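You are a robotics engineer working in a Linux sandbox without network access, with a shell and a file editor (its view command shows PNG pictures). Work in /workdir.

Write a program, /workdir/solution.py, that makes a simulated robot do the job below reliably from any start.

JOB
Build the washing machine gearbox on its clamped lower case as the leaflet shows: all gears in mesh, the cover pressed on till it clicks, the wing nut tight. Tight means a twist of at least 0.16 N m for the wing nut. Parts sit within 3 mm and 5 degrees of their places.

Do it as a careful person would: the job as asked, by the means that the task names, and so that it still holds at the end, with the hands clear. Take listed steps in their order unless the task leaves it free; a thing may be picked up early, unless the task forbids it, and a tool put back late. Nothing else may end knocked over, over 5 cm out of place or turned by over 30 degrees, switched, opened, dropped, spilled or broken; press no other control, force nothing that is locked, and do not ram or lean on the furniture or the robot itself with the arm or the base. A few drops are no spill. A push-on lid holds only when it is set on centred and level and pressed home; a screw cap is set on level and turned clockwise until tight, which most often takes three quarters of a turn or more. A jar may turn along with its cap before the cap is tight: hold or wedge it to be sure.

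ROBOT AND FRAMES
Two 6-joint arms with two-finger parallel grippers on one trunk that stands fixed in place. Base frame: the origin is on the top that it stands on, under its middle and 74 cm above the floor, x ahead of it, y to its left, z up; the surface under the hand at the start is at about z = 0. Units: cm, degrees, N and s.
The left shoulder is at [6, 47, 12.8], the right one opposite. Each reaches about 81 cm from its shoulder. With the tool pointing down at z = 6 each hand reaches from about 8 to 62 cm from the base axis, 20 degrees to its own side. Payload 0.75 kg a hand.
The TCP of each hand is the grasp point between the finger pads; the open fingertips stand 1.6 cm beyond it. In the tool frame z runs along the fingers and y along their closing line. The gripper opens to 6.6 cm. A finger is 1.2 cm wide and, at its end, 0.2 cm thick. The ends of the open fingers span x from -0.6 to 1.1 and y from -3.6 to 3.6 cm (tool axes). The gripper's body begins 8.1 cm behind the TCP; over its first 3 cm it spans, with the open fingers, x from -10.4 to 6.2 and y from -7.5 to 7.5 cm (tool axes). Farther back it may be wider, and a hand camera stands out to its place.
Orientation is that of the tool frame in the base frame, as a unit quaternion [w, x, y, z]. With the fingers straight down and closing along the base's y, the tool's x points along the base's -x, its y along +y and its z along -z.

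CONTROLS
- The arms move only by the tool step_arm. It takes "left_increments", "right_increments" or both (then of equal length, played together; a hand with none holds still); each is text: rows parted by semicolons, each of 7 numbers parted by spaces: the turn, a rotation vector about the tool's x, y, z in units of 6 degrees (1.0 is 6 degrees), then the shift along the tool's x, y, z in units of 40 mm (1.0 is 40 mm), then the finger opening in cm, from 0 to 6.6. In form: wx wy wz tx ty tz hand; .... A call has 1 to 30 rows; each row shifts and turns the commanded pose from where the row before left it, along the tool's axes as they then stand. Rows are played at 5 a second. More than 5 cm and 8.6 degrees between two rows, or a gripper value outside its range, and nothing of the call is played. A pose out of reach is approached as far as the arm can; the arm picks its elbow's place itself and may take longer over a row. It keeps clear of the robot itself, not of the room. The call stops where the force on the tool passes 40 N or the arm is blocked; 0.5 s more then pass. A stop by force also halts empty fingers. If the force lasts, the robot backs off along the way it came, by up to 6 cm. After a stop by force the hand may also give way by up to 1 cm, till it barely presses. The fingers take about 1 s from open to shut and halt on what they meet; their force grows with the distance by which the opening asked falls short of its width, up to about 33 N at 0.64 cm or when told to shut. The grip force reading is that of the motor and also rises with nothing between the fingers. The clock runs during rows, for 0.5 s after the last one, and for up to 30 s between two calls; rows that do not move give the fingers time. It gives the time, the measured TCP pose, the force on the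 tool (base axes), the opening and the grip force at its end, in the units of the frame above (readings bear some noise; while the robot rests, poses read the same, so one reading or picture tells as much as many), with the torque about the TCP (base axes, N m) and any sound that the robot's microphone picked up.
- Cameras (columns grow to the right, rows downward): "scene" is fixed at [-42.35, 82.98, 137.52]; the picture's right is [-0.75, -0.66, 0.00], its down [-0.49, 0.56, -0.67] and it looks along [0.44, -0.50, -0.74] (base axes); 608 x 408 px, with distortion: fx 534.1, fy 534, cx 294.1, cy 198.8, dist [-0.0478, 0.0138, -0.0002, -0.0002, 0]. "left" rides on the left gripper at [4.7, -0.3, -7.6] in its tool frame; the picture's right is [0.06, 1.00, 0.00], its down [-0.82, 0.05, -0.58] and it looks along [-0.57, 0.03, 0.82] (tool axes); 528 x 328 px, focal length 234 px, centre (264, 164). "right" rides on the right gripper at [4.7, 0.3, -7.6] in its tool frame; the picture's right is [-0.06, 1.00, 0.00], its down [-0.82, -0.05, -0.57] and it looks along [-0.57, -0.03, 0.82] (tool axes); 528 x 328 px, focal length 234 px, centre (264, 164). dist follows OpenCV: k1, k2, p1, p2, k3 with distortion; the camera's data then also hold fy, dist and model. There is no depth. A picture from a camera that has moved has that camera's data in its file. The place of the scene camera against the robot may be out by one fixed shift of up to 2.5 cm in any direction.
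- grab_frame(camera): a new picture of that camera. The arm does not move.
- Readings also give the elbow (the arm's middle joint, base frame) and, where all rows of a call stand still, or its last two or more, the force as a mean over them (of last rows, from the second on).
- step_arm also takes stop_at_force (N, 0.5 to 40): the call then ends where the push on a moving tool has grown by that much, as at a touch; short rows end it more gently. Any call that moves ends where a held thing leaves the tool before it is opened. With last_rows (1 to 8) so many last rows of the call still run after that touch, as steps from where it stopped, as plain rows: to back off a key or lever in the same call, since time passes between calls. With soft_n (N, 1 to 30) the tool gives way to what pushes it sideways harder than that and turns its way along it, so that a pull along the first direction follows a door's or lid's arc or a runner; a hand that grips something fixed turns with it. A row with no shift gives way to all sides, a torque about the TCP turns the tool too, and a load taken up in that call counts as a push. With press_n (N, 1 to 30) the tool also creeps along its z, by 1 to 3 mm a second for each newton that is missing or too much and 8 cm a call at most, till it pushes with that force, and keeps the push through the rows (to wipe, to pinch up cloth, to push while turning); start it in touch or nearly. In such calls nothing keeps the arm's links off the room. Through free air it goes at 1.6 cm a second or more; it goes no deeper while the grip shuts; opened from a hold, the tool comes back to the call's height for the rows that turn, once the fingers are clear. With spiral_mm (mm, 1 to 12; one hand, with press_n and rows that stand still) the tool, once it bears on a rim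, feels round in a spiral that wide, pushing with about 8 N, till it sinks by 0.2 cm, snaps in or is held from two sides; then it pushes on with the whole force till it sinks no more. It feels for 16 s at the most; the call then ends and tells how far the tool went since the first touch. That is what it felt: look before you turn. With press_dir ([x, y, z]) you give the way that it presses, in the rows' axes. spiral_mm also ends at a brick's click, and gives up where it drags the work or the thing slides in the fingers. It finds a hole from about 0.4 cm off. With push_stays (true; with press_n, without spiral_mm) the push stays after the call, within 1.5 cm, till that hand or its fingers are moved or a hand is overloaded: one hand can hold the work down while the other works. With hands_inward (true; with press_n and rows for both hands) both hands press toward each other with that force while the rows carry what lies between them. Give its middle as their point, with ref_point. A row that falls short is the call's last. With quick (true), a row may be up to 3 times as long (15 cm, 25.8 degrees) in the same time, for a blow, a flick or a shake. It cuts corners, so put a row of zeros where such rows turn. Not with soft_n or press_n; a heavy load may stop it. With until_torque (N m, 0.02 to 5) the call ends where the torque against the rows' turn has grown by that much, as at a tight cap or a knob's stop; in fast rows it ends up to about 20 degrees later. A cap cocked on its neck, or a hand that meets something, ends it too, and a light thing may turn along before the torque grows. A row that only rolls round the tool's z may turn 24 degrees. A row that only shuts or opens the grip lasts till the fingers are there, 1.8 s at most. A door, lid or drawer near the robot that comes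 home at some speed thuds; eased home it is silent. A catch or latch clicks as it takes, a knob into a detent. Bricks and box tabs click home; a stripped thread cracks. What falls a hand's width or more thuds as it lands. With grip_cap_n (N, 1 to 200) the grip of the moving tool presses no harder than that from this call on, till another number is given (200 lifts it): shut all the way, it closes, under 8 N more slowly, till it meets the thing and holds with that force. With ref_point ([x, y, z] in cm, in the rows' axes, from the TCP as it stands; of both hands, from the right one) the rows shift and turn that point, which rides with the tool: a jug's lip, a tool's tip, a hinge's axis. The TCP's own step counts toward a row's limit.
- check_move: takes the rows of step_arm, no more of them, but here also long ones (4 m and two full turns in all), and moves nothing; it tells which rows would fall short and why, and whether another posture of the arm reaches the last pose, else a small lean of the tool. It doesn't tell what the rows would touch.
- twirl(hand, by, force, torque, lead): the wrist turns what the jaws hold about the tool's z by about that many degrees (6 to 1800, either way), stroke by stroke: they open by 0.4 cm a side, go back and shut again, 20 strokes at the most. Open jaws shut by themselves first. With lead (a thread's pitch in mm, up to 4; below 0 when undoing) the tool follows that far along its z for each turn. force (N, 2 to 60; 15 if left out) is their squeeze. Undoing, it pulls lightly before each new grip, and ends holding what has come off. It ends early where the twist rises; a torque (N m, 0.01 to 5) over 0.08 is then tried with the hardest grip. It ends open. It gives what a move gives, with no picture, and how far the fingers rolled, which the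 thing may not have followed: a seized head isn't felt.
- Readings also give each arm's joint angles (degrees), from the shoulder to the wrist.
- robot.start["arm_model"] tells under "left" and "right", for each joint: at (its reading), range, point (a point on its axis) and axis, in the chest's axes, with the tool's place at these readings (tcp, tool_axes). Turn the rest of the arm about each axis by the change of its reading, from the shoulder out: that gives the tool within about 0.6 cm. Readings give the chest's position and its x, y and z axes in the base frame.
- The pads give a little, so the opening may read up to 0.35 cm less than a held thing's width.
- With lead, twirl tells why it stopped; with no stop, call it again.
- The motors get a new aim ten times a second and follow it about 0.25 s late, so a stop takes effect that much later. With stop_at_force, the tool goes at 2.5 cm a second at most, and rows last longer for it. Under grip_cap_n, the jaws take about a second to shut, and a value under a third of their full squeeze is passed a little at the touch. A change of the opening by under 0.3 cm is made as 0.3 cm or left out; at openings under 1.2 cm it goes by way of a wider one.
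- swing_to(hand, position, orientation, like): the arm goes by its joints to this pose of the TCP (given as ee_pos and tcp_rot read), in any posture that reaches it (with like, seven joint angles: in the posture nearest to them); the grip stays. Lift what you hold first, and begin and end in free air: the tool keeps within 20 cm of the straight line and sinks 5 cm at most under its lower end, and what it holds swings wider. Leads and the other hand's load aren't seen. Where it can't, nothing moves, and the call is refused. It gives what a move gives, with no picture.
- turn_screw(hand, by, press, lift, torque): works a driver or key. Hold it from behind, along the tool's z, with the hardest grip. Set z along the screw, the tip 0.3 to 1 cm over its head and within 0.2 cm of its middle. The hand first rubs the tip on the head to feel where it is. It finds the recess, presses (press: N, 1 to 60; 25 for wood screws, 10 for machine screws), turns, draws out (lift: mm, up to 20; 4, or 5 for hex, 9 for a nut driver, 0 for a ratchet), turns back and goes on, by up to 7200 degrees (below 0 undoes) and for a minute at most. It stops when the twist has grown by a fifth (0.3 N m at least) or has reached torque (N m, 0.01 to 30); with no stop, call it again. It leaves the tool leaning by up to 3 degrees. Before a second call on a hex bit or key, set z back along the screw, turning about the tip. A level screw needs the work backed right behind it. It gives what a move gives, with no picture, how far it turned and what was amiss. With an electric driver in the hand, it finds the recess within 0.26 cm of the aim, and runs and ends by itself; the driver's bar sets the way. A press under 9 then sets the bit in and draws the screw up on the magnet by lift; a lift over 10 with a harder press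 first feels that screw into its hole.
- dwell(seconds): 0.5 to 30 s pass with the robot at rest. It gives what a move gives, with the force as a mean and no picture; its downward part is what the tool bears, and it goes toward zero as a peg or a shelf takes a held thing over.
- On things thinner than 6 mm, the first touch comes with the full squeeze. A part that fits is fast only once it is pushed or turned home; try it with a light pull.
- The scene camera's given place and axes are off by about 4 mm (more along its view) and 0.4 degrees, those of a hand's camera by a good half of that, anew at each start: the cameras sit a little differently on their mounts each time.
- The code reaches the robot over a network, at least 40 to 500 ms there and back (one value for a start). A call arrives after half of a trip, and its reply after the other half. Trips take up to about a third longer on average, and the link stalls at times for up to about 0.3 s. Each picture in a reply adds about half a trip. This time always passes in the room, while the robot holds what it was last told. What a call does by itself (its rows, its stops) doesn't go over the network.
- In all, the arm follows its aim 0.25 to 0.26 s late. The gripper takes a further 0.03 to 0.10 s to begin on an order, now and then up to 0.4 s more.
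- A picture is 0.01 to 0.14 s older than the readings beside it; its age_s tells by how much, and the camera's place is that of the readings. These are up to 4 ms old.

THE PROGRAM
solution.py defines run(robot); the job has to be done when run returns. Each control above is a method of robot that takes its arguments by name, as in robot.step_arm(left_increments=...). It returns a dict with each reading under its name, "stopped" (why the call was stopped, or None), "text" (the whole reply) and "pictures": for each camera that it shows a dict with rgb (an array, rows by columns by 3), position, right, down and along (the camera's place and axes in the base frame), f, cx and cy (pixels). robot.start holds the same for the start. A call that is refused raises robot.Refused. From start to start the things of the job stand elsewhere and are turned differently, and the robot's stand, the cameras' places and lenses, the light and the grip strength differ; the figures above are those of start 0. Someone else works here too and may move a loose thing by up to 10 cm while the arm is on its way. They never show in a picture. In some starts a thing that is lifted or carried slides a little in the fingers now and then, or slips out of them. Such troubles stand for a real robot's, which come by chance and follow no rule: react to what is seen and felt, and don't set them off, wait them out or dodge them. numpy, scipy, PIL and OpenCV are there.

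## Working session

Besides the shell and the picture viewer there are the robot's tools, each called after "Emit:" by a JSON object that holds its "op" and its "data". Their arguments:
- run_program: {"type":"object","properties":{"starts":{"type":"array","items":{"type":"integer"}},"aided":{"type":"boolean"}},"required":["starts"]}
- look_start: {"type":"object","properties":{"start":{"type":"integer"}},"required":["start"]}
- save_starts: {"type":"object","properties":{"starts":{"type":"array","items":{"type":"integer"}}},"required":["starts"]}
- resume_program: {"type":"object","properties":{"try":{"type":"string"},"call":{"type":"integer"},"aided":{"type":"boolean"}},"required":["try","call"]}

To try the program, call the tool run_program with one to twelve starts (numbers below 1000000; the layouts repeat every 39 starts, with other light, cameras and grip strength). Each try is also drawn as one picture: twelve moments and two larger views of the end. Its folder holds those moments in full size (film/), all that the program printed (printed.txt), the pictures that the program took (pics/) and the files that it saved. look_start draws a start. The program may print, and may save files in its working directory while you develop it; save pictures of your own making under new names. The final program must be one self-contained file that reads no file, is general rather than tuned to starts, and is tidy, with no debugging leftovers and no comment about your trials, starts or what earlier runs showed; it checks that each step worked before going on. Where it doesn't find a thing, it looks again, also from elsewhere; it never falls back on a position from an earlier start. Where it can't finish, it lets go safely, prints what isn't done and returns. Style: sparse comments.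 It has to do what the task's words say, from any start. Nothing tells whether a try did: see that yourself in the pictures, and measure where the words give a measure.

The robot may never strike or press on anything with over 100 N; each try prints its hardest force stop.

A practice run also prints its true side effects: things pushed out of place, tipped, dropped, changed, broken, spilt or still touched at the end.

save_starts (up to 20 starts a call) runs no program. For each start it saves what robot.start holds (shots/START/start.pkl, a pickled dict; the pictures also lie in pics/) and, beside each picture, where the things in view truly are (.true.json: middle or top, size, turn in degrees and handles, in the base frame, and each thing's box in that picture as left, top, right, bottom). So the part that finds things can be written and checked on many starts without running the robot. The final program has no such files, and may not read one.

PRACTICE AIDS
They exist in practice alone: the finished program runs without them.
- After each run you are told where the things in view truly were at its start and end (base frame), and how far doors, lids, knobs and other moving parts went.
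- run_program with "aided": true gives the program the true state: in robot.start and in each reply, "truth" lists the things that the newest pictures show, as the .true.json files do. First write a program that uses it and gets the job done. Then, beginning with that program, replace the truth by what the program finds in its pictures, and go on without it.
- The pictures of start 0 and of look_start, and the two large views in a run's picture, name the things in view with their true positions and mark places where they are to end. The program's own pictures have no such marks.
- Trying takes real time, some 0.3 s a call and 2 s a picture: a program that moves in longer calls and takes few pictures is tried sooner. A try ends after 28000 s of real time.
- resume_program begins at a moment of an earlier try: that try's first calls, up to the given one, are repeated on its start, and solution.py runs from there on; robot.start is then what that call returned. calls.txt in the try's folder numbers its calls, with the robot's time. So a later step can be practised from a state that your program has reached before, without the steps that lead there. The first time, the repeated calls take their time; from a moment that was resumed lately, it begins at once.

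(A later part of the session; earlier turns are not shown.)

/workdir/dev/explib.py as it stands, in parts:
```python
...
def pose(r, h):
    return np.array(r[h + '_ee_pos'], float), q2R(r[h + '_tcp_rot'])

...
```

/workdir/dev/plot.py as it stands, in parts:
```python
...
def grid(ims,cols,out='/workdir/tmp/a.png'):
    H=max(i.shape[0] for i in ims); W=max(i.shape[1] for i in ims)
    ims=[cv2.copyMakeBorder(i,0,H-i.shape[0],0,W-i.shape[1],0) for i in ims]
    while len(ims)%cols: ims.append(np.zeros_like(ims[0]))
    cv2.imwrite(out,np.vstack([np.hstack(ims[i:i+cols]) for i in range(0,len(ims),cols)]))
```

View /workdir/tmp/a.png

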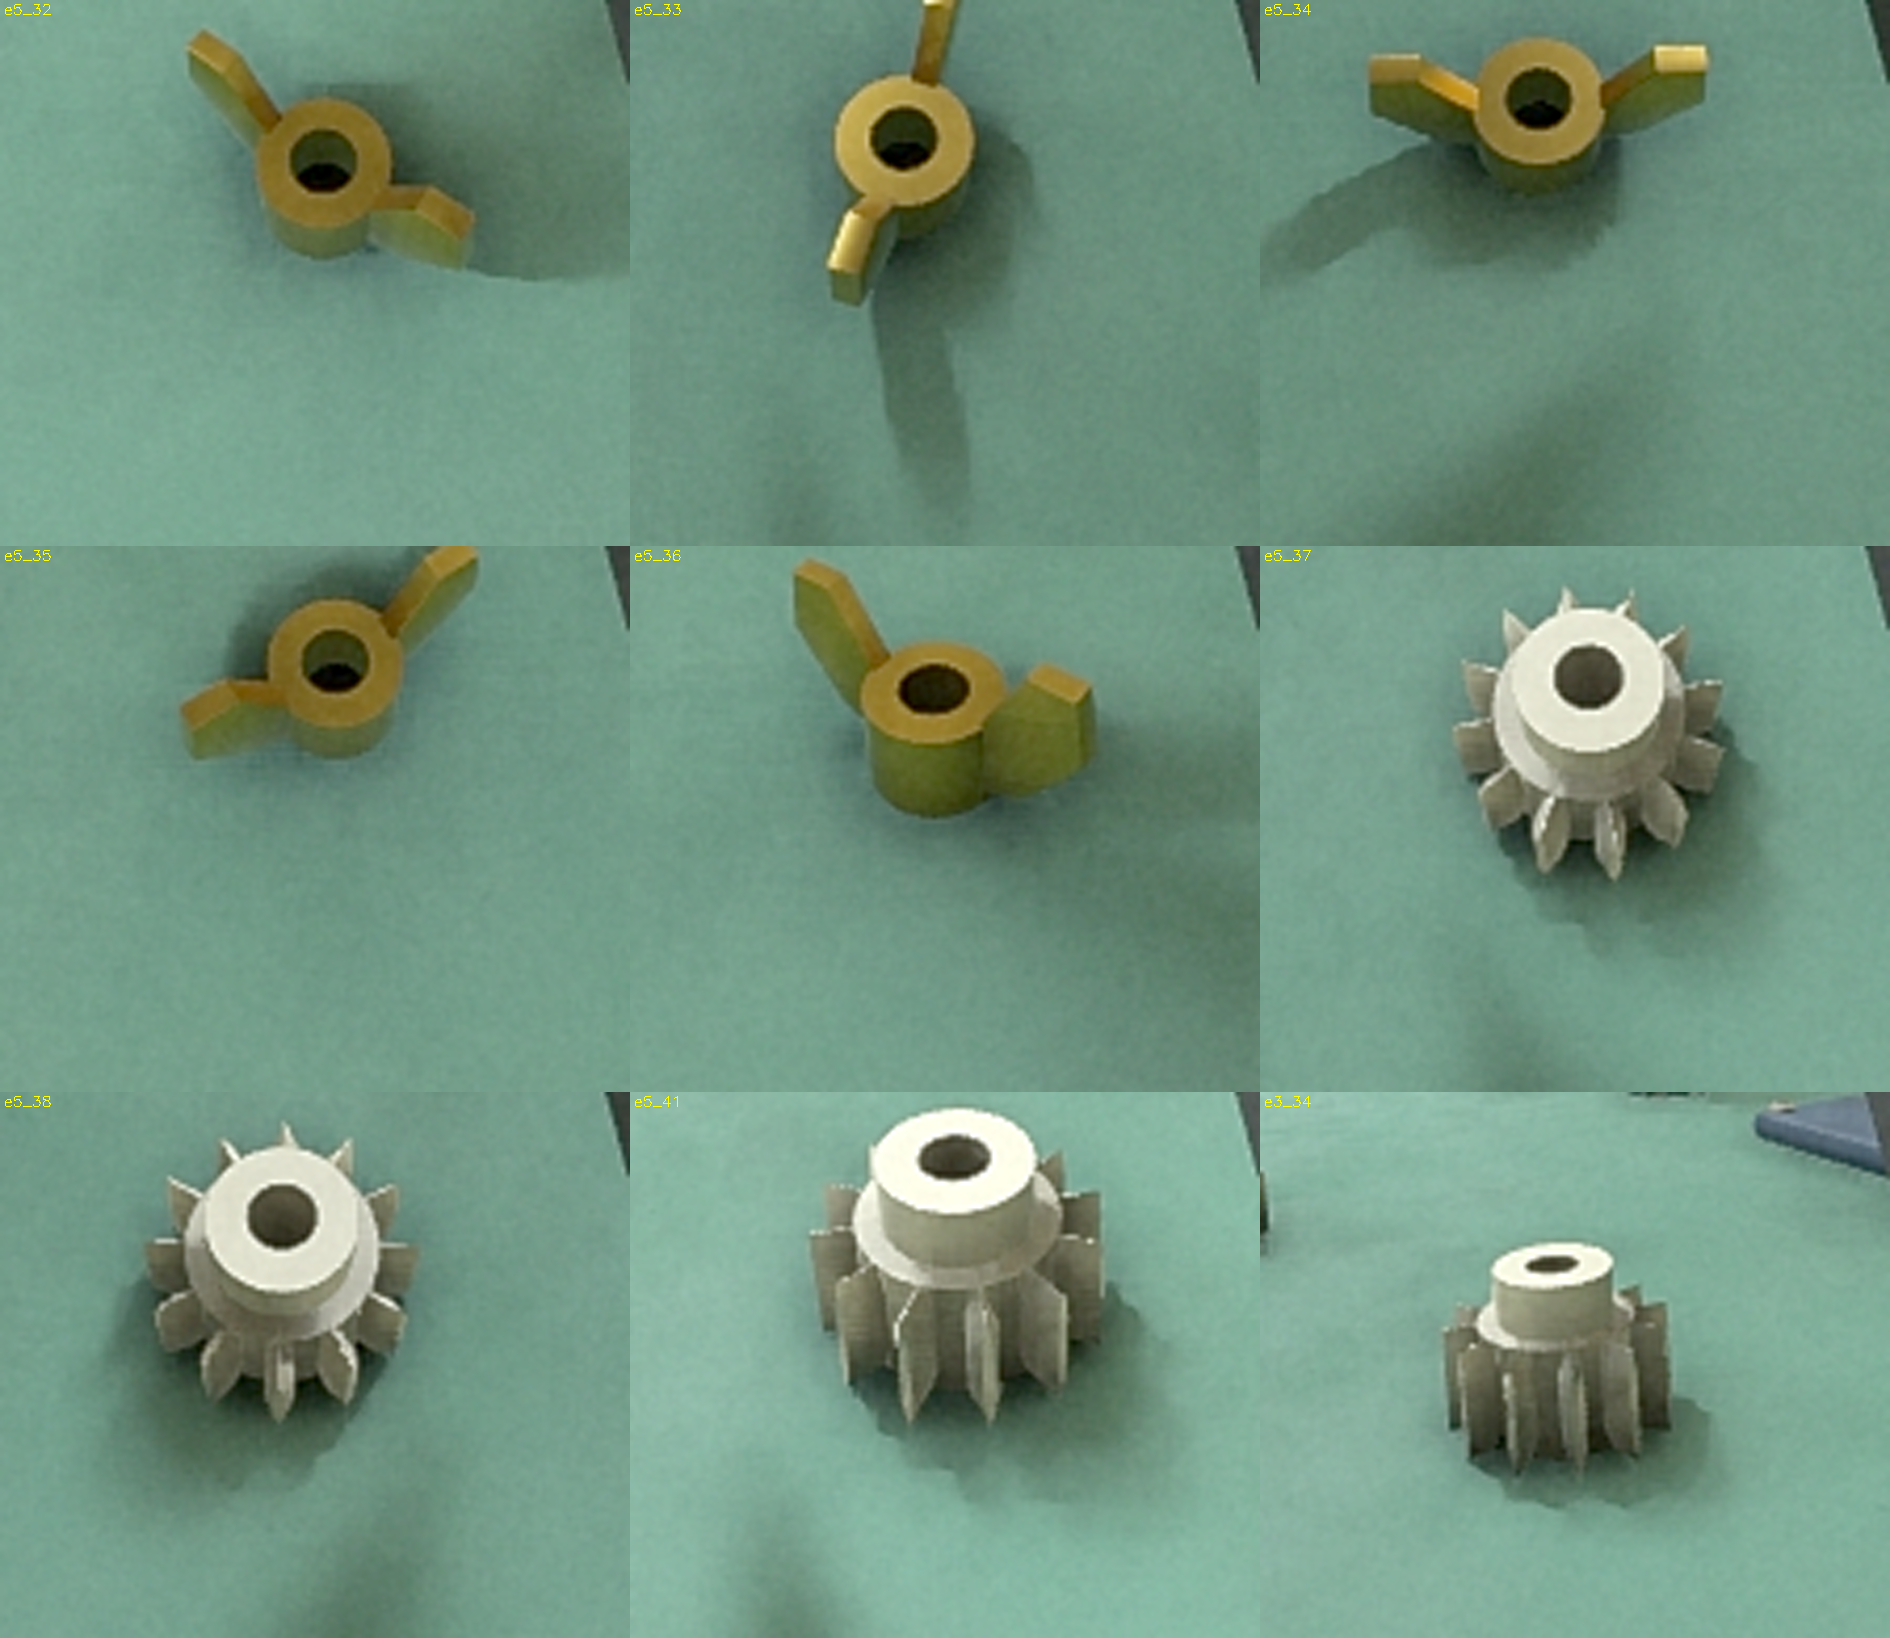

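View /workdir/tmp/b.png

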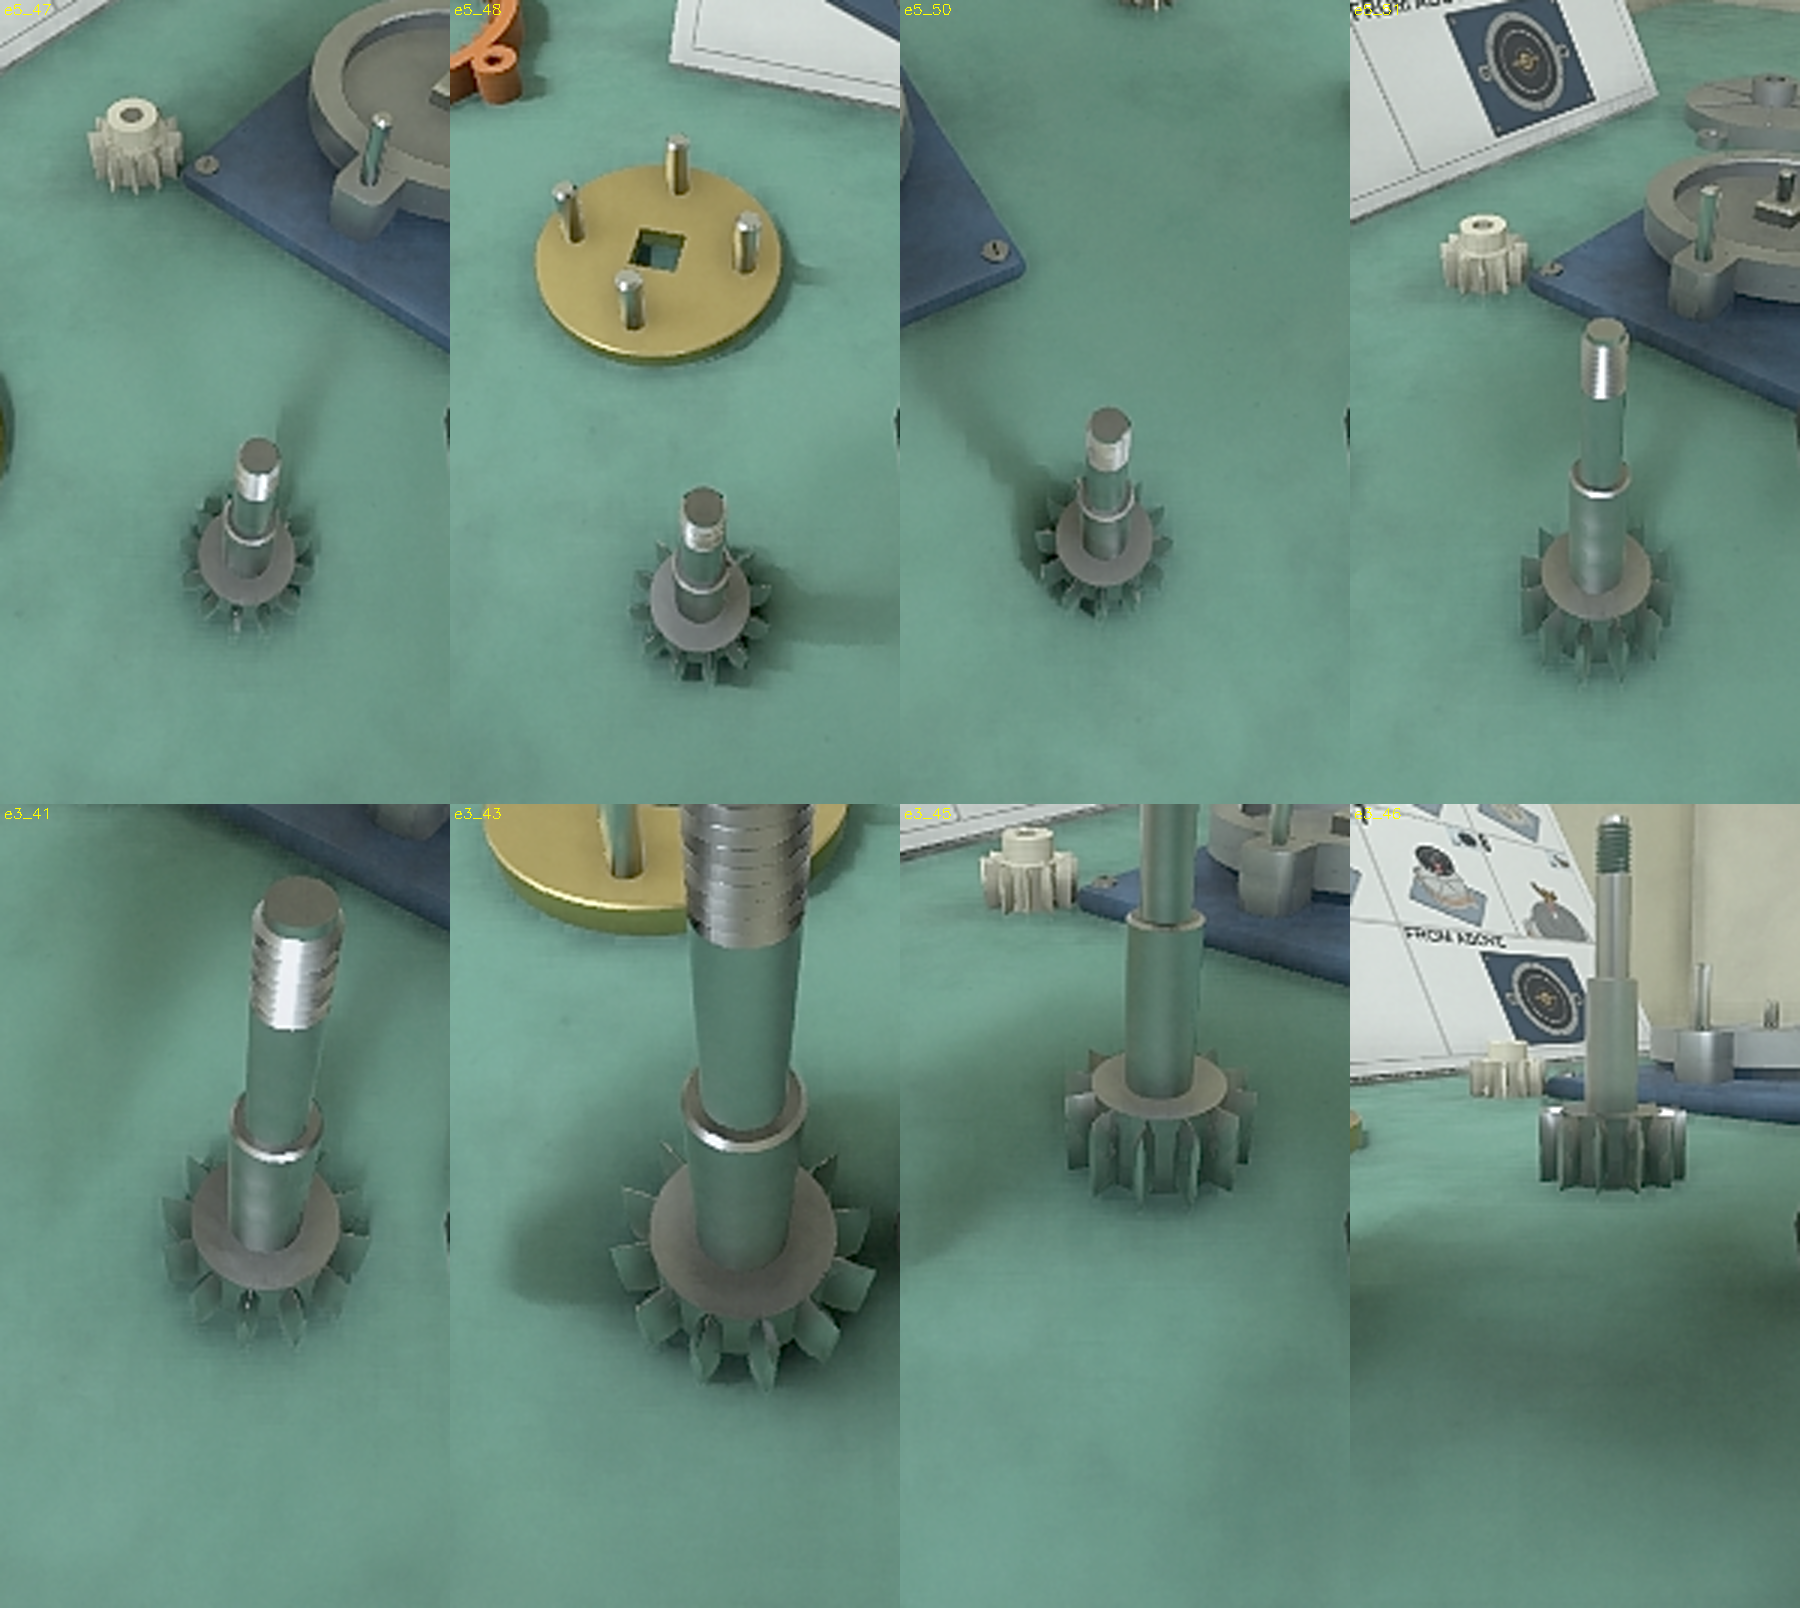

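```bash
cd /workdir && cat > tmp/an.py <<'E'
import sys; sys.path.insert(0,'dev')
from explib import *
np.set_printoptions(precision=3,suppress=True,linewidth=200)
L=[e for e in pickle.load(open('runs/007_start1/log.pkl','rb')) if 'pic' in e]
for h in ('left','right'):
  A=[]
  for i in range(20):
    s=pickle.load(open(f'shots/{i}/start.pkl','rb')); c=s['pictures'][h]
    p,R=pose(s,h); m=s['arm_model'][h]; R=np.array(m['tool_axes']).T
    A.append(np.r_[R.T@(c['position']-p),R.T@c['right'],R.T@c['down'],R.T@c['along']])
  print(np.mean(A,0).round(4).tolist(),np.std(A,0))
m=np.mean(A,0); C=m[:3]; Rc=m[3:].reshape(3,3).T
pts={'A':{6.6:(334,385),4.5:(379,383),2:(432,380),.8:(457,379)},'B':{6.6:(340,349),4.5:(382,348),2:(433,346),.8:(457,345)},
'D':{6.6:(133,286),4.5:(233,282),2:(345,277)},'E':{4.5:(170,291),2:(310,286),.8:(375,282)},'F':{2:(110,305),.8:(175,301),-.15:(235,298)},'G':{.8:(65,150),-.15:(136,150)},'H':{.8:(76,116),-.15:(143,114)},
'Gi':{4.5:(71,160),2:(247,155),.8:(328,150)},'far':{6.6:(197,0),4.5:(272,0),2:(355,0),.8:(401,0)},'T':{4.5:(92,302),2:(207,294),.8:(246,296)},'I':{.8:(-14,0),-.15:(63,0)},'slot':{6.6:(304,322),4.5:(354,318),2:(414,316)}}
for k,v in pts.items():
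    M=np.zeros((3,3));b=np.zeros(3)
    for w,(u,vv) in v.items():
        d=Rc@[(528-u/1.8-264)/233.7,(328-vv/1.8-164)/233.7,1]; d/=np.linalg.norm(d)
        Pm=np.eye(3)-np.outer(d,d); M+=Pm; b+=Pm@(C-[0,w/2,0])
    print(k,np.linalg.solve(M,b))
E
python3 tmp/an.py
```

```text
[4.6992, -0.2838, -7.5219, 0.0599, 0.9982, 0.0, -0.8165, 0.049, -0.5752, -0.5742, 0.0345, 0.818] [0.023 0.017 0.01  0.001 0.    0.001 0.    0.001 0.001 0.001 0.001 0.   ]
[4.7071, 0.2845, -7.6126, -0.0598, 0.9982, 0.0, -0.8166, -0.0489, -0.5752, -0.5742, -0.0344, 0.818] [0.033 0.028 0.016 0.001 0.    0.001 0.    0.001 0.001 0.001 0.001 0.   ]
A [0.554 0.067 1.718]
B [-0.354  0.039  1.684]
D [ 1.756  0.557 -3.893]
E [ 2.323  0.666 -4.506]
F [ 2.474  2.36  -4.564]
G [ 2.048  2.571 -5.801]
H [ 1.711  2.615 -5.858]
Gi [ 1.975  0.812 -5.676]
far [-2.487  0.578 -5.067]
T [ 1.593  2.435 -3.434]
I [ 1.415  2.842 -6.486]
slot [-0.123  0.295 -0.084]
```

```bash
mkdir -p /workdir/src && cd /workdir && cat > src/a_geom.py <<'E'
import itertools

import cv2
import numpy as np
from scipy.optimize import least_squares
from scipy.spatial import ConvexHull
from scipy.spatial.transform import Rotation

# ---------------------------------------------------------------- poses (cm, degrees)

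UP = np.array([0., 0., 1.])
DOWN = np.diag([-1., 1., -1.])
norm, inv = np.linalg.norm, np.linalg.inv


def rot(v):
    return cv2.Rodrigues(np.radians(np.asarray(v, float)))[0]


def unrot(R):
    return Rotation.from_matrix(R).as_rotvec(degrees=True)


def rx(a):
    return rot([a, 0, 0])


def ry(a):
    return rot([0, a, 0])


def rz(a):
    return rot([0, 0, a])


def frame(p=(0, 0, 0), R=np.eye(3)):
    T = np.eye(4)
    T[:3, :3], T[:3, 3] = R, p
    return T


def upright(p, yaw=0.0):
    return frame(p, rz(yaw))


def apply(T, P):
    return np.asarray(P, float) @ T[:3, :3].T + T[:3, 3]


def nudge(T, d):
    return T @ frame(d[3:], rot(d[:3]))


def gap(A, B):
    """The turn and shift, in A's axes, that lead from A to B."""
    D = inv(A) @ B
    return np.r_[unrot(D[:3, :3]), D[:3, 3]]


def raised(T, dz):
    return frame([0, 0, dz]) @ T


def bearing(v):
    return np.degrees(np.arctan2(v[1], v[0]))


def heading(a):
    return rz(a)[:, 0]


def yaw_of(T):
    return bearing([T[0, 0] + T[1, 1], T[1, 0] - T[0, 1]])


def tilt_of(T):
    return np.degrees(np.arccos(np.clip(T[2, 2], -1, 1)))


def wrap(a, period=360.0):
    return (a + period / 2) % period - period / 2


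def unit(v):
    return v / (norm(v, axis=-1, keepdims=True) + 1e-12)
E
cat > src/b_shape.py <<'E'


# ---------------------------------------------------------------- shapes

class Shape:
    """A rigid part made of upright tubes and convex blocks, with points along its edges."""

    def __init__(self, step=0.25):
        self.step = step
        self.rows, self.tubes, self.blocks, self.sides = [], [], [], []

    def add(self, P, T, n1=0.0, n2=0.0):
        self.rows.append(np.hstack([np.broadcast_to(v, P.shape) for v in (P, T, n1, n2)]))

    def count(self, length):
        return max(1, int(round(length / self.step)))

    def circle(self, r, z, x=0.0, y=0.0):
        n = max(12, self.count(2 * np.pi * r))
        a = 2 * np.pi * (np.arange(n) + 0.5) / n
        c, s = np.cos(a), np.sin(a)
        self.add(np.c_[x + r * c, y + r * s, z + 0 * a], np.c_[-s, c, 0 * a])

    def line(self, a, b, n1=0.0, n2=0.0):
        """With two face normals, the line counts only where it is an outline."""
        a, b = np.array(a, float), np.array(b, float)
        n = self.count(norm(b - a))
        self.add(a + np.outer((np.arange(n) + 0.5) / n, b - a), unit(b - a), n1, n2)

    def square(self, half, z):
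        for k in range(4):
            self.line(rz(90 * k) @ [half, -half, z], rz(90 * k) @ [half, half, z])

    def tube(self, r, z0, z1, bore=0.0, x=0.0, y=0.0, show='top foot side bore'):
        self.tubes.append([x, y, r, bore, z0, z1])
        if 'top' in show:
            self.circle(r, z1, x, y)
        if 'foot' in show:
            self.circle(r, z0, x, y)
        if 'bore' in show and bore:
            self.circle(bore, z1, x, y)
        if 'side' in show:
            n = self.count(z1 - z0)
            self.sides += [[x, y, z0 + (z1 - z0) * (k + 0.5) / n, r] for k in range(n)]

    def block(self, corners, crease=None):
        """crease: least angle between two faces for their edge to show; None for no edges."""
        V = np.array(corners, float)
        hull = ConvexHull(V)
        E = hull.equations
        self.blocks.append(np.unique(E.round(5), axis=0))
        if crease is None:
            return
        for i, others in enumerate(hull.neighbors):
            for j in others[others > i]:
                cos = E[i, :3] @ E[j, :3]
                a, b = V[np.intersect1d(hull.simplices[i], hull.simplices[j])]
                if cos > 0.9995 or norm(a - b) < 0.5 * self.step:
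                    continue
                self.line(a, b, *(() if cos < np.cos(np.radians(crease)) else (E[i, :3], E[j, :3])))

    def done(self):
        self.rows = np.vstack(self.rows + [np.zeros((0, 12))])
        self.tubes = np.array(self.tubes).reshape(-1, 6)
        self.sides = np.array(self.sides).reshape(-1, 4)
        self.first = np.cumsum([0] + [len(b) for b in self.blocks[:-1]])
        self.planes = np.vstack(self.blocks) if self.blocks else None
        return self

    def hides(self, eye, P, margin=-0.02):
        """Which of the points P lie behind this shape, grown by margin, as seen from eye."""
        D = P - eye
        hidden = np.zeros(len(P), bool)
        if len(self.tubes):
            x, y, r, bore, z0, z1 = self.tubes.T[:, :, None]
            dz = np.where(abs(D[:, 2]) < 1e-9, 1e-9, D[:, 2])
            ta, tb = (z0 - margin - eye[2]) / dz, (z1 + margin - eye[2]) / dz
            a = D[:, 0] ** 2 + D[:, 1] ** 2 + 1e-12
            mid = ((x - eye[0]) * D[:, 0] + (y - eye[1]) * D[:, 1]) / a
            miss = (x - eye[0]) ** 2 + (y - eye[1]) ** 2 - a * mid ** 2
            outer = np.sqrt(np.maximum((r + margin) ** 2 - miss, 0) / a)
            inner = np.sqrt(np.maximum((bore - margin) ** 2 * (bore > 0) - miss, 0) / a)
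            lo = np.maximum(np.maximum(np.minimum(ta, tb), mid - outer), 0)
            hi = np.minimum(np.minimum(np.maximum(ta, tb), mid + outer), 1)
            hidden |= ((lo < hi) & ((lo < mid - inner) | (hi > mid + inner))).any(0)
        if self.planes is not None:
            slope = self.planes[:, :3] @ D.T
            slope[abs(slope) < 1e-9] = 1e-9
            t = (margin - self.planes[:, :3] @ eye - self.planes[:, 3])[:, None] / slope
            lo = np.maximum.reduceat(np.where(slope < 0, t, 0), self.first)
            hi = np.minimum.reduceat(np.where(slope > 0, t, 1), self.first)
            hidden |= (np.maximum(lo, 0) < np.minimum(hi, 1)).any(0)
        return hidden

    def edges(self, eye):
        """All edge points with their directions, and which of them show from eye."""
        P, T, n1, n2 = np.hsplit(self.rows, 4)
        on = (n1 * (eye - P)).sum(1) * (n2 * (eye - P)).sum(1) <= 0
        if len(self.sides):
            C, r = self.sides[:, :3], self.sides[:, 3:]
            v = (eye - C) * [1, 1, 0]
            cos = np.minimum(r / (norm(v, axis=1, keepdims=True) + 1e-9), 1)
            out, across = r * cos * unit(v), r * np.sqrt(1 - cos ** 2) * np.cross(UP, unit(v))
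            P = np.vstack([P, C + out + across, C + out - across])
            T = np.vstack([T, np.tile(UP, (2 * len(C), 1))])
            on = np.r_[on, cos[:, 0] < 0.6, cos[:, 0] < 0.6]
        on[on] = ~self.hides(eye, P[on])
        return P, T, on
E
cat > dev/geo.py <<'E'
"""Offline: fit the parts' dimensions to several pictures."""
import sys, pickle
sys.path.insert(0,'/workdir/dev')
from plot import plot, grid
exec(open('/workdir/src/a_geom.py').read()); exec(open('/workdir/src/b_shape.py').read())
np.set_printoptions(precision=3,suppress=True,linewidth=200)
MOUNT={h:frame([4.7,0.285*s,-7.6],np.array([[-0.0599*s,0.9982,0],[-0.8166,-0.049*s,-0.5752],[-0.5742,-0.0345*s,0.818]]).T) for h,s in(('left',-1),('right',1))}
class NS(dict):
    __getattr__=dict.__getitem__
class Fixed(Shape):
    """keeps sample counts and hull topology from a first build"""
    memo=None
    def __init__(s,step,memo):
        Shape.__init__(s,step); s.memo=memo; s.k=0
    def recall(s,f):
        if s.k==len(s.memo): s.memo.append(f())
        s.k+=1; return s.memo[s.k-1]
    def count(s,l): return s.recall(lambda:Shape.count(s,l))
    def block(s,corners,crease=None):
        V=np.array(corners,float)
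        def top():
            hull=ConvexHull(V);E=hull.equations;out=[]
            if crease is not None:
              for i,others in enumerate(hull.neighbors):
                for j in others[others>i]:
                    cos=E[i,:3]@E[j,:3]; a,b=np.intersect1d(hull.simplices[i],hull.simplices[j])
                    if cos>0.9995 or norm(V[a]-V[b])<0.5*s.step: continue
                    out.append((a,b,() if cos<np.cos(np.radians(crease)) else (E[i,:3],E[j,:3])))
            return np.unique(E.round(5),axis=0),out
        E,out=s.recall(top); s.blocks.append(E)
        for a,b,n in out: s.line(V[a],V[b],*n)
def fingers(w):
    s=Shape()
    for k in (1,-1):
        m=lambda V:(np.array(V)+[0,w/2,0])*[1,k,1]
        s.block(m([[.55,.04,1.7],[-.37,.04,1.7],[.55,.2,1.7],[-.37,.2,1.7],[1.76,.56,-3.9],[1.7,2.6,-3.9],[-3.1,.72,-7],[-3.1,2.8,-7],[1.3,.8,-7],[1.3,2.9,-7]]))
        s.block(m([[x,y+.09*(-4.5-z),z] for x,z in((1.76,-3.9),(2.35,-4.45),(2.5,-4.8),(2.4,-5.3),(2.05,-5.75),(1.6,-5.9)) for y in(.66,2.45)]))
    return s.done()
class V:
    def __init__(s,e):
        p=e['pic']; s.rgb=p['rgb']; s.f=p['f']; s.c=np.array([p['cx'],p['cy']])-.5
        s.T=frame(p['position'],Rotation.from_matrix(np.c_[p['right'],p['down'],p['along']]).as_matrix())
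        s.h=e.get('cam',e['h']); s.w=e['read'][s.h+'_width']; s.e=e
        im=cv2.GaussianBlur(s.rgb.astype(np.float32),(0,0),0.6)
        s.g=[cv2.Scharr(im,-1,*d)/32 for d in((1,0),(0,1))]
        s.fing=fingers(s.w)
    def px(s,P): return s.c+s.f*P[...,:2]/P[...,2:]
    def peaks(s,uv,n,R):
        o=np.arange(-R,R+.01,.5); Q=(uv[:,None]+o[None,:,None]*n[:,None]).astype(np.float32)
        gx,gy=[cv2.remap(g,Q[...,0],Q[...,1],cv2.INTER_CUBIC) for g in s.g]
        gn=gx*n[:,0,None,None]+gy*n[:,1,None,None]; gt=-gx*n[:,1,None,None]+gy*n[:,0,None,None]
        a=norm(gn,axis=2); t=norm(gt,axis=2)
        l,m,r=a[:,:-2],a[:,1:-1],a[:,2:]
        pk=(m>l)&(m>=r)
        off=o[1:-1]+.25*(l-r)/np.minimum(l-2*m+r,-1e-6)*pk
        return off,pk*m**2/(m**2+6**2)*np.exp(-(t[:,1:-1]/(m+1e-6)/.5)**2)
def sample(v,sh,Tc):
    eye=inv(Tc)[:3,3]; P,T,on=sh.edges(eye)
    Pc=apply(Tc,P); uv=v.px(Pc); d=v.px(Pc+.01*T@Tc[:3,:3].T)-uv
    on&=(Pc[:,2]>2)&(uv>3).all(1)&(uv<[524,324]).all(1)&(norm(d,axis=1)*Pc[:,2]/v.f>.0025)
    if v.fing: on[on]=~v.fing.hides(MOUNT[v.h][:3,3],apply(MOUNT[v.h],Pc[on]),.2)
    i=np.where(on)[0]; t=unit(d[i]); return i,uv[i],np.c_[-t[:,1],t[:,0]]
def points(sh,eye):
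    P=sh.rows[:,:3]
    if len(sh.sides):
        C,r=sh.sides[:,:3],sh.sides[:,3:]; v=(eye-C)*[1,1,0]; cos=np.minimum(r/(norm(v,axis=1,keepdims=True)+1e-9),1)
        o,a=r*cos*unit(v),r*np.sqrt(1-cos**2)*np.cross(UP,unit(v)); P=np.vstack([P,C+o+a,C+o-a])
    return P
def search(v,sh,Tw,yaws,R=24,dzs=(-.6,0,.6)):
    best=(-1,)
    mag=norm(v.g[0],axis=2)**2+norm(v.g[1],axis=2)**2
    M=np.stack([cv2.GaussianBlur(((norm(v.g[0]*np.cos(a)+v.g[1]*np.sin(a),axis=2)**2/(mag+1e-3))**4*mag/(mag+40)).astype(np.float32),(0,0),1.) for a in np.arange(12)*np.pi/12])
    M=np.pad(M,((0,0),(R+2,R+2),(R+2,R+2)))
    for y in yaws:
      for dz in dzs:
        Tc=inv(v.T)@Tw@upright([0,0,dz],y); i,uv,n=sample(v,sh,Tc)
        b=np.round(np.arctan2(n[:,1],n[:,0])/np.pi*12).astype(int)%12; u=np.round(uv).astype(int)+2
        S=sum(M[k,y_:y_+2*R+1,x_:x_+2*R+1] for k,(x_,y_) in zip(b,u))/len(b)
        j=np.unravel_index(S.argmax(),S.shape)
        if S.max()>best[0]:
            a=unit(Tc[:3,3]); b_=unit(Tc[:3,3]+np.array([j[1]-R,j[0]-R,0])*Tc[2,3]/v.f)
            best=(S.max(),frame(R=rot(np.degrees(np.cross(a,b_))))@Tc)
    return best[1]
def bundle(build,par,free,views,Ts,step=.2,sigs=(3,2,1.5,1,.7,.7,.5),prior=None):
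    par=NS(par); Ts=list(Ts); T0=list(Ts); p0=NS(par)
    for sg in sigs:
      for rep in range(2):
        memo=[]; mk=lambda p:build(Fixed(step,memo),p).done()
        sh=mk(par); shs=[mk(NS(par,**{k:par[k]+1e-3})) for k in free]
        n=len(free); N=n+6*len(views); H=np.zeros((N,N)); g=np.zeros(N); out=[]
        for vi,(v,Tc) in enumerate(zip(views,Ts)):
            i,uv,nn=sample(v,sh,Tc); eye=inv(Tc)[:3,3]; P=points(sh,eye)[i]
            off,st=v.peaks(uv,nn,max(2,3*sg)); k=st*np.exp(-off**2/2/sg**2); d=(k*off).sum(1)/(k.sum(1)+1e-9); w=k.sum(1)/(k.sum(1)+.3)
            J=[((v.px(apply(Tc,points(s2,eye)[i]))-uv)*nn).sum(1)/1e-3 for s2 in shs]+[((v.px(apply(nudge(Tc,1e-3*e),P))-uv)*nn).sum(1)/1e-3 for e in np.eye(6)]
            J=np.array(J).T; ix=np.r_[:n,n+6*vi:n+6*vi+6]
            H[np.ix_(ix,ix)]+=J.T@(J*w[:,None])/sg**2; g[ix]+=J.T@(w*d)/sg**2; out.append((uv,nn,d,w))
            L=1/np.array(prior or [3,3,10,1,1,1.])**2; ix=ix[n:]; H[ix,ix]+=L; g[ix]+=L*gap(Tc,T0[vi])
        H[range(n),range(n)]+=1/.2**2; g[:n]+=np.array([p0[k]-par[k] for k in free])/.2**2
        x=np.linalg.solve(H,g)
        for k,dx in zip(free,x): par[k]+=dx
        Ts=[nudge(T,x[n+6*i:n+6*i+6]) for i,T in enumerate(Ts)]
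    sd=np.sqrt(np.diag(inv(H)))
    if free: print(', '.join(f'{k}={par[k]:.3f}({s:.3f})' for k,s in zip(free,sd)))
    print('inl',np.array([o[3].mean() for o in out]),'rms',np.array([np.sqrt((o[3]*o[2]**2).sum()/o[3].sum()) for o in out]))
    return par,Ts,out
def draw(v,o,size=620):
    uv,nn,d,w=o; lo=np.maximum(uv.min(0)-8,0).astype(int); hi=np.minimum(uv.max(0)+9,[528,328]).astype(int); sc=size/max(hi-lo)
    im=(255*(v.rgb[lo[1]:hi[1],lo[0]:hi[0],::-1]/255.)**.75).astype(np.uint8); im=cv2.resize(im,None,fx=sc,fy=sc,interpolation=cv2.INTER_CUBIC)
    for p,ww in zip(uv,w): cv2.circle(im,tuple(np.round((p-lo+.5)*sc-.5).astype(int).tolist()),1,(255,0,0) if ww>.45 else (0,0,255),-1)
    return im[::-1,::-1].copy()
def load(*runs): return [e for r in runs for e in pickle.load(open(f'/workdir/runs/{r}/log.pkl','rb')) if 'pic' in e]
E
cat > dev/models.py <<'E'
from geo import *
def case(s,p):
    s.block([[a*p.px,b*p.py,z] for a in(1,-1) for b in(1,-1) for z in(0,p.pz)])
    for k,(a,b) in enumerate(((p.px,p.py),(p.py,p.px))*2):
        R=rz(90*k)
        s.line(R@[a,.5-b,p.pz],R@[a,b-.5,p.pz],UP,R[:,0]); s.line(R@[a,.5-b,p.pz0],R@[a,b-.5,p.pz0],-UP,R[:,0])
    for a in(1,-1):
        for b in(1,-1): s.circle(p.sr,p.sz,a*p.sx,b*p.sy)
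        s.tube(p.dr,p.top,p.dz,x=0,y=a*p.dy,show='side foot top')
        s.block([[b*p.lx,a*y,z] for b in(1,-1) for y in(5.2,p.ly) for z in(p.pz,p.top)])
        s.line([-.5,a*p.ly,p.top],[.5,a*p.ly,p.top])
        for b in(1,-1): s.line([b*p.lx,a*5.6,p.top],[b*p.lx,a*6.8,p.top])
    s.tube(p.R,p.z0,p.top,p.r,show='top foot bore side'); s.tube(p.R,p.z0,p.floor,show=''); s.circle(p.r,p.floor)
    s.square(p.q,p.qz); s.square(p.q,p.q0); s.block([[a*p.q,b*p.q,z] for a in(1,-1) for b in(1,-1) for z in(p.floor,p.qz)]); s.tube(p.cr,p.qz,p.cz)
    return s
CASE=dict(px=6.5,py=8.5,pz=.6,pz0=0,sr=.4,sz=.7,sx=5.7,sy=7.7,dr=.3,top=2.8,dz=5.4,dy=6.3,lx=.9,ly=7.2,R=5.5,z0=1.2,r=4.5,floor=1.9,q=.7,qz=2.6,q0=1.9,cr=.3,cz=3.8)
def carrier(s,p):
    s.tube(p.R,0,p.h,1.2,show='top foot side'); s.square(p.q,p.h); s.square(p.q,p.q0)
    for k in range(4):
        s.block([rz(90*k)@[x,y,z] for x in(p.q,1.3) for y in(-1.3,1.3) for z in(0,p.h)])
        x,y,_=p.d*heading(90*k); s.tube(p.r,p.h,p.z,x=x,y=y,show='foot side top')
    return s
CARRIER=dict(R=4.2,h=.9,q=.8,q0=0.,d=2.9,r=.35,z=3.0)
def teeth(s,p):
    for k in range(12):
        s.block([rz(30*k)@v for v in [[r,0,z] for r in(1.0,p.R) for z in(0,p.h)]+[[r,a*w,z] for r,w in((1.0,p.w0),(p.R,p.w1)) for a in(1,-1) for z in(p.c,p.h-p.c)]],crease=100)
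def planet(s,p):
    teeth(s,p); s.tube(p.root,0,p.h,show='top'); s.tube(p.hub,p.h,p.z,p.bore,show='top side bore'); return s
PLANET=dict(R=1.68,h=1.6,w0=.17,w1=.06,c=.3,root=1.15,hub=.85,z=2.4,bore=.38)
def sun(s,p):
    teeth(s,p); s.tube(p.root,0,p.h,show='top'); s.tube(p.r1,p.h,p.z1); s.tube(p.r2,p.z1,p.z2,show='side foot'); s.tube(p.r2,p.z2,p.z3,show='side foot'); s.tube(p.r4,p.z3,p.z4,show='top'); return s
SUN=dict(R=1.68,h=1.6,w0=.17,w1=.06,c=.3,root=1.15,r1=.55,z1=4.6,r2=.37,z2=6.8,z3=7.8,r4=.3,z4=8.0)
def ring(s,p):
    s.tube(p.R,0,p.h,p.r)
    for a in(1,-1): s.tube(p.er,0,p.eh,p.eb,x=a*p.d)
    for k in range(36):
        s.block([rz(10*k+10*p.ph)@v for v in [[r,0,0] for r in(p.r+.05,p.t)]+[[r,a*w,z] for r,w in((p.r+.05,p.w0),(p.t,p.w1)) for a in(1,-1) for z in(p.c,p.h-p.c)]+[[r,0,p.h] for r in(p.r+.05,p.t)]],crease=100)
    return s
RING=dict(R=5.4,h=1.6,r=4.7,er=.9,eh=1.6,eb=.35,d=6.3,t=4.1,w0=.2,w1=.08,c=.3,ph=0.)
def cover(s,p):
    s.tube(p.R,0,p.h); s.tube(p.hub,p.h1,p.z,p.bore)
    for a in(1,-1): s.tube(p.er,p.e0,p.eh,p.eb,x=a*p.d)
    return s
COVER=dict(R=5.5,h=1.5,h1=1.5,hub=1.2,z=2.7,bore=.58,er=.9,e0=0,eh=.7,eb=.4,d=6.3)
def pulley(s,p):
    s.tube(p.R,0,p.h,p.r); s.tube(p.R,0,p.web,show=''); s.circle(p.r,p.web); s.tube(p.hub,p.web,p.z,p.bore); return s
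PULLEY=dict(R=4.3,h=1.0,r=3.3,web=.5,hub=1.4,z=2.2,bore=.4)
def nut(s,p):
    s.tube(p.R,0,p.h,p.bore)
    for a in(1,-1): s.block([[a*x,b*p.t,z] for x,z in((.7,p.z0),(p.x1,p.z1),(p.x2,p.z2),(p.x2,p.z3),(p.x4,p.z3),(.7,p.z5)) for b in(1,-1)],crease=70)
    return s
NUT=dict(R=.82,h=1.2,bore=.42,t=.15,z0=.2,x1=1.2,z1=.5,x2=2.1,z2=1.5,z3=2.2,x4=1.5,z5=1.2)
ALL={'case':(case,CASE,'dy'),'planet carrier':(carrier,CARRIER,'R'),'planet gear':(planet,PLANET,'z'),'sun gear shaft':(sun,SUN,'z4'),'ring gear':(ring,RING,'d'),'gearbox cover':(cover,COVER,'d'),'belt pulley':(pulley,PULLEY,'R'),'wing nut':(nut,NUT,'x2')}
E
cat > tmp/g1.py <<'E'
import sys; sys.path.insert(0,'dev')
from models import *
name=sys.argv[1]; build,par,fix=ALL[name]
par.update(eval('dict(%s)'%(sys.argv[3] if len(sys.argv)>3 else '')))
L=[e for e in load('007_start1','005_start1') if e['tag']==name]
if name=='case': L=[L[i] for i in (0,1,2,3,4,7,9,12,13,23,24,29)]
L=L[:12]
vs=[V(e) for e in L]; Ts=[]
for v in vs:
    if name=='case': Tw=upright([40.9,-5.5,0],0); ys=[-4,-2,0,2,4]
    else:
        t=[t for t in v.e['truth'] if t['name']==name][0]; Tw=upright([*t['centre'][:2],0],t['yaw']); ys=[-3,0,3] if name not in('planet gear','sun gear shaft') else range(-15,15,3)
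    Ts.append(search(v,build(Shape(.2),NS(par)).done(),Tw,ys))
st=.12 if name in('wing nut','planet gear','sun gear shaft') else .2
par,Ts,out=bundle(build,par,[],vs,Ts,st,sigs=(4,3,2,2))
if sys.argv[2]=='1': par,Ts,out=bundle(build,par,[k for k in par if k not in(fix,'pz0')],vs,Ts,st)
for v,T in zip(vs,Ts):
    W=v.T@T; print(v.h,W[:3,3],np.degrees(W[:2,2]),round(yaw_of(W),1))
grid([draw(v,o,470) for v,o in zip(vs,out)],4)
E
time python3 tmp/g1.py case 1
```

```text
inl [0.752 0.565 0.535 0.667 0.544 0.742 0.755 0.655 0.654 0.53  0.658 0.588] rms [0.7   1.154 1.049 0.928 1.111 0.632 0.605 0.956 0.975 1.113 0.975 1.017]
px=6.395(0.005), py=8.393(0.007), pz=0.065(0.016), sr=0.420(0.004), sz=0.323(0.014), sx=5.708(0.007), sy=7.707(0.008), dr=0.286(0.002), top=2.166(0.012), dz=4.762(0.015), lx=0.898(0.004), ly=7.226(0.009), R=5.522(0.003), z0=0.746(0.012), r=4.387(0.003), floor=1.421(0.013), q=0.808(0.003), qz=2.034(0.014), q0=1.407(0.014), cr=0.288(0.003), cz=3.386(0.017)
inl [0.61  0.241 0.246 0.61  0.327 0.613 0.608 0.471 0.63  0.289 0.543 0.349] rms [0.31  0.518 0.498 0.343 0.38  0.332 0.343 0.421 0.339 0.462 0.39  0.506]
right [39.014 -6.09   0.51 ] [-0.794  1.298] 1.1
right [39.54  -6.453  1.525] [6.961 6.095] 6.6
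right [39.574 -6.498  1.214] [4.38  5.526] 4.2
right [39.159 -6.376  0.485] [-0.457  1.359] 1.2
right [39.891 -5.252 -0.273] [ 1.764 -0.683] 3.5
right [39.157 -6.376  0.499] [-0.549  1.23 ] 1.1
right [38.608 -6.513  0.4  ] [-0.446  1.656] 1.1
right [39.177 -6.291  0.494] [1.246 1.768] 0.1
right [38.782 -6.035  0.528] [-0.499  1.056] 1.0
right [40.024 -5.103 -0.173] [ 0.796 -1.091] 4.2
right [38.714 -5.541  0.565] [-0.392  1.63 ] 1.6
right [39.999 -6.059  0.718] [-0.587  3.262] -0.1
real	0m8.171s
user	0m7.333s
sys	0m0.951s
```

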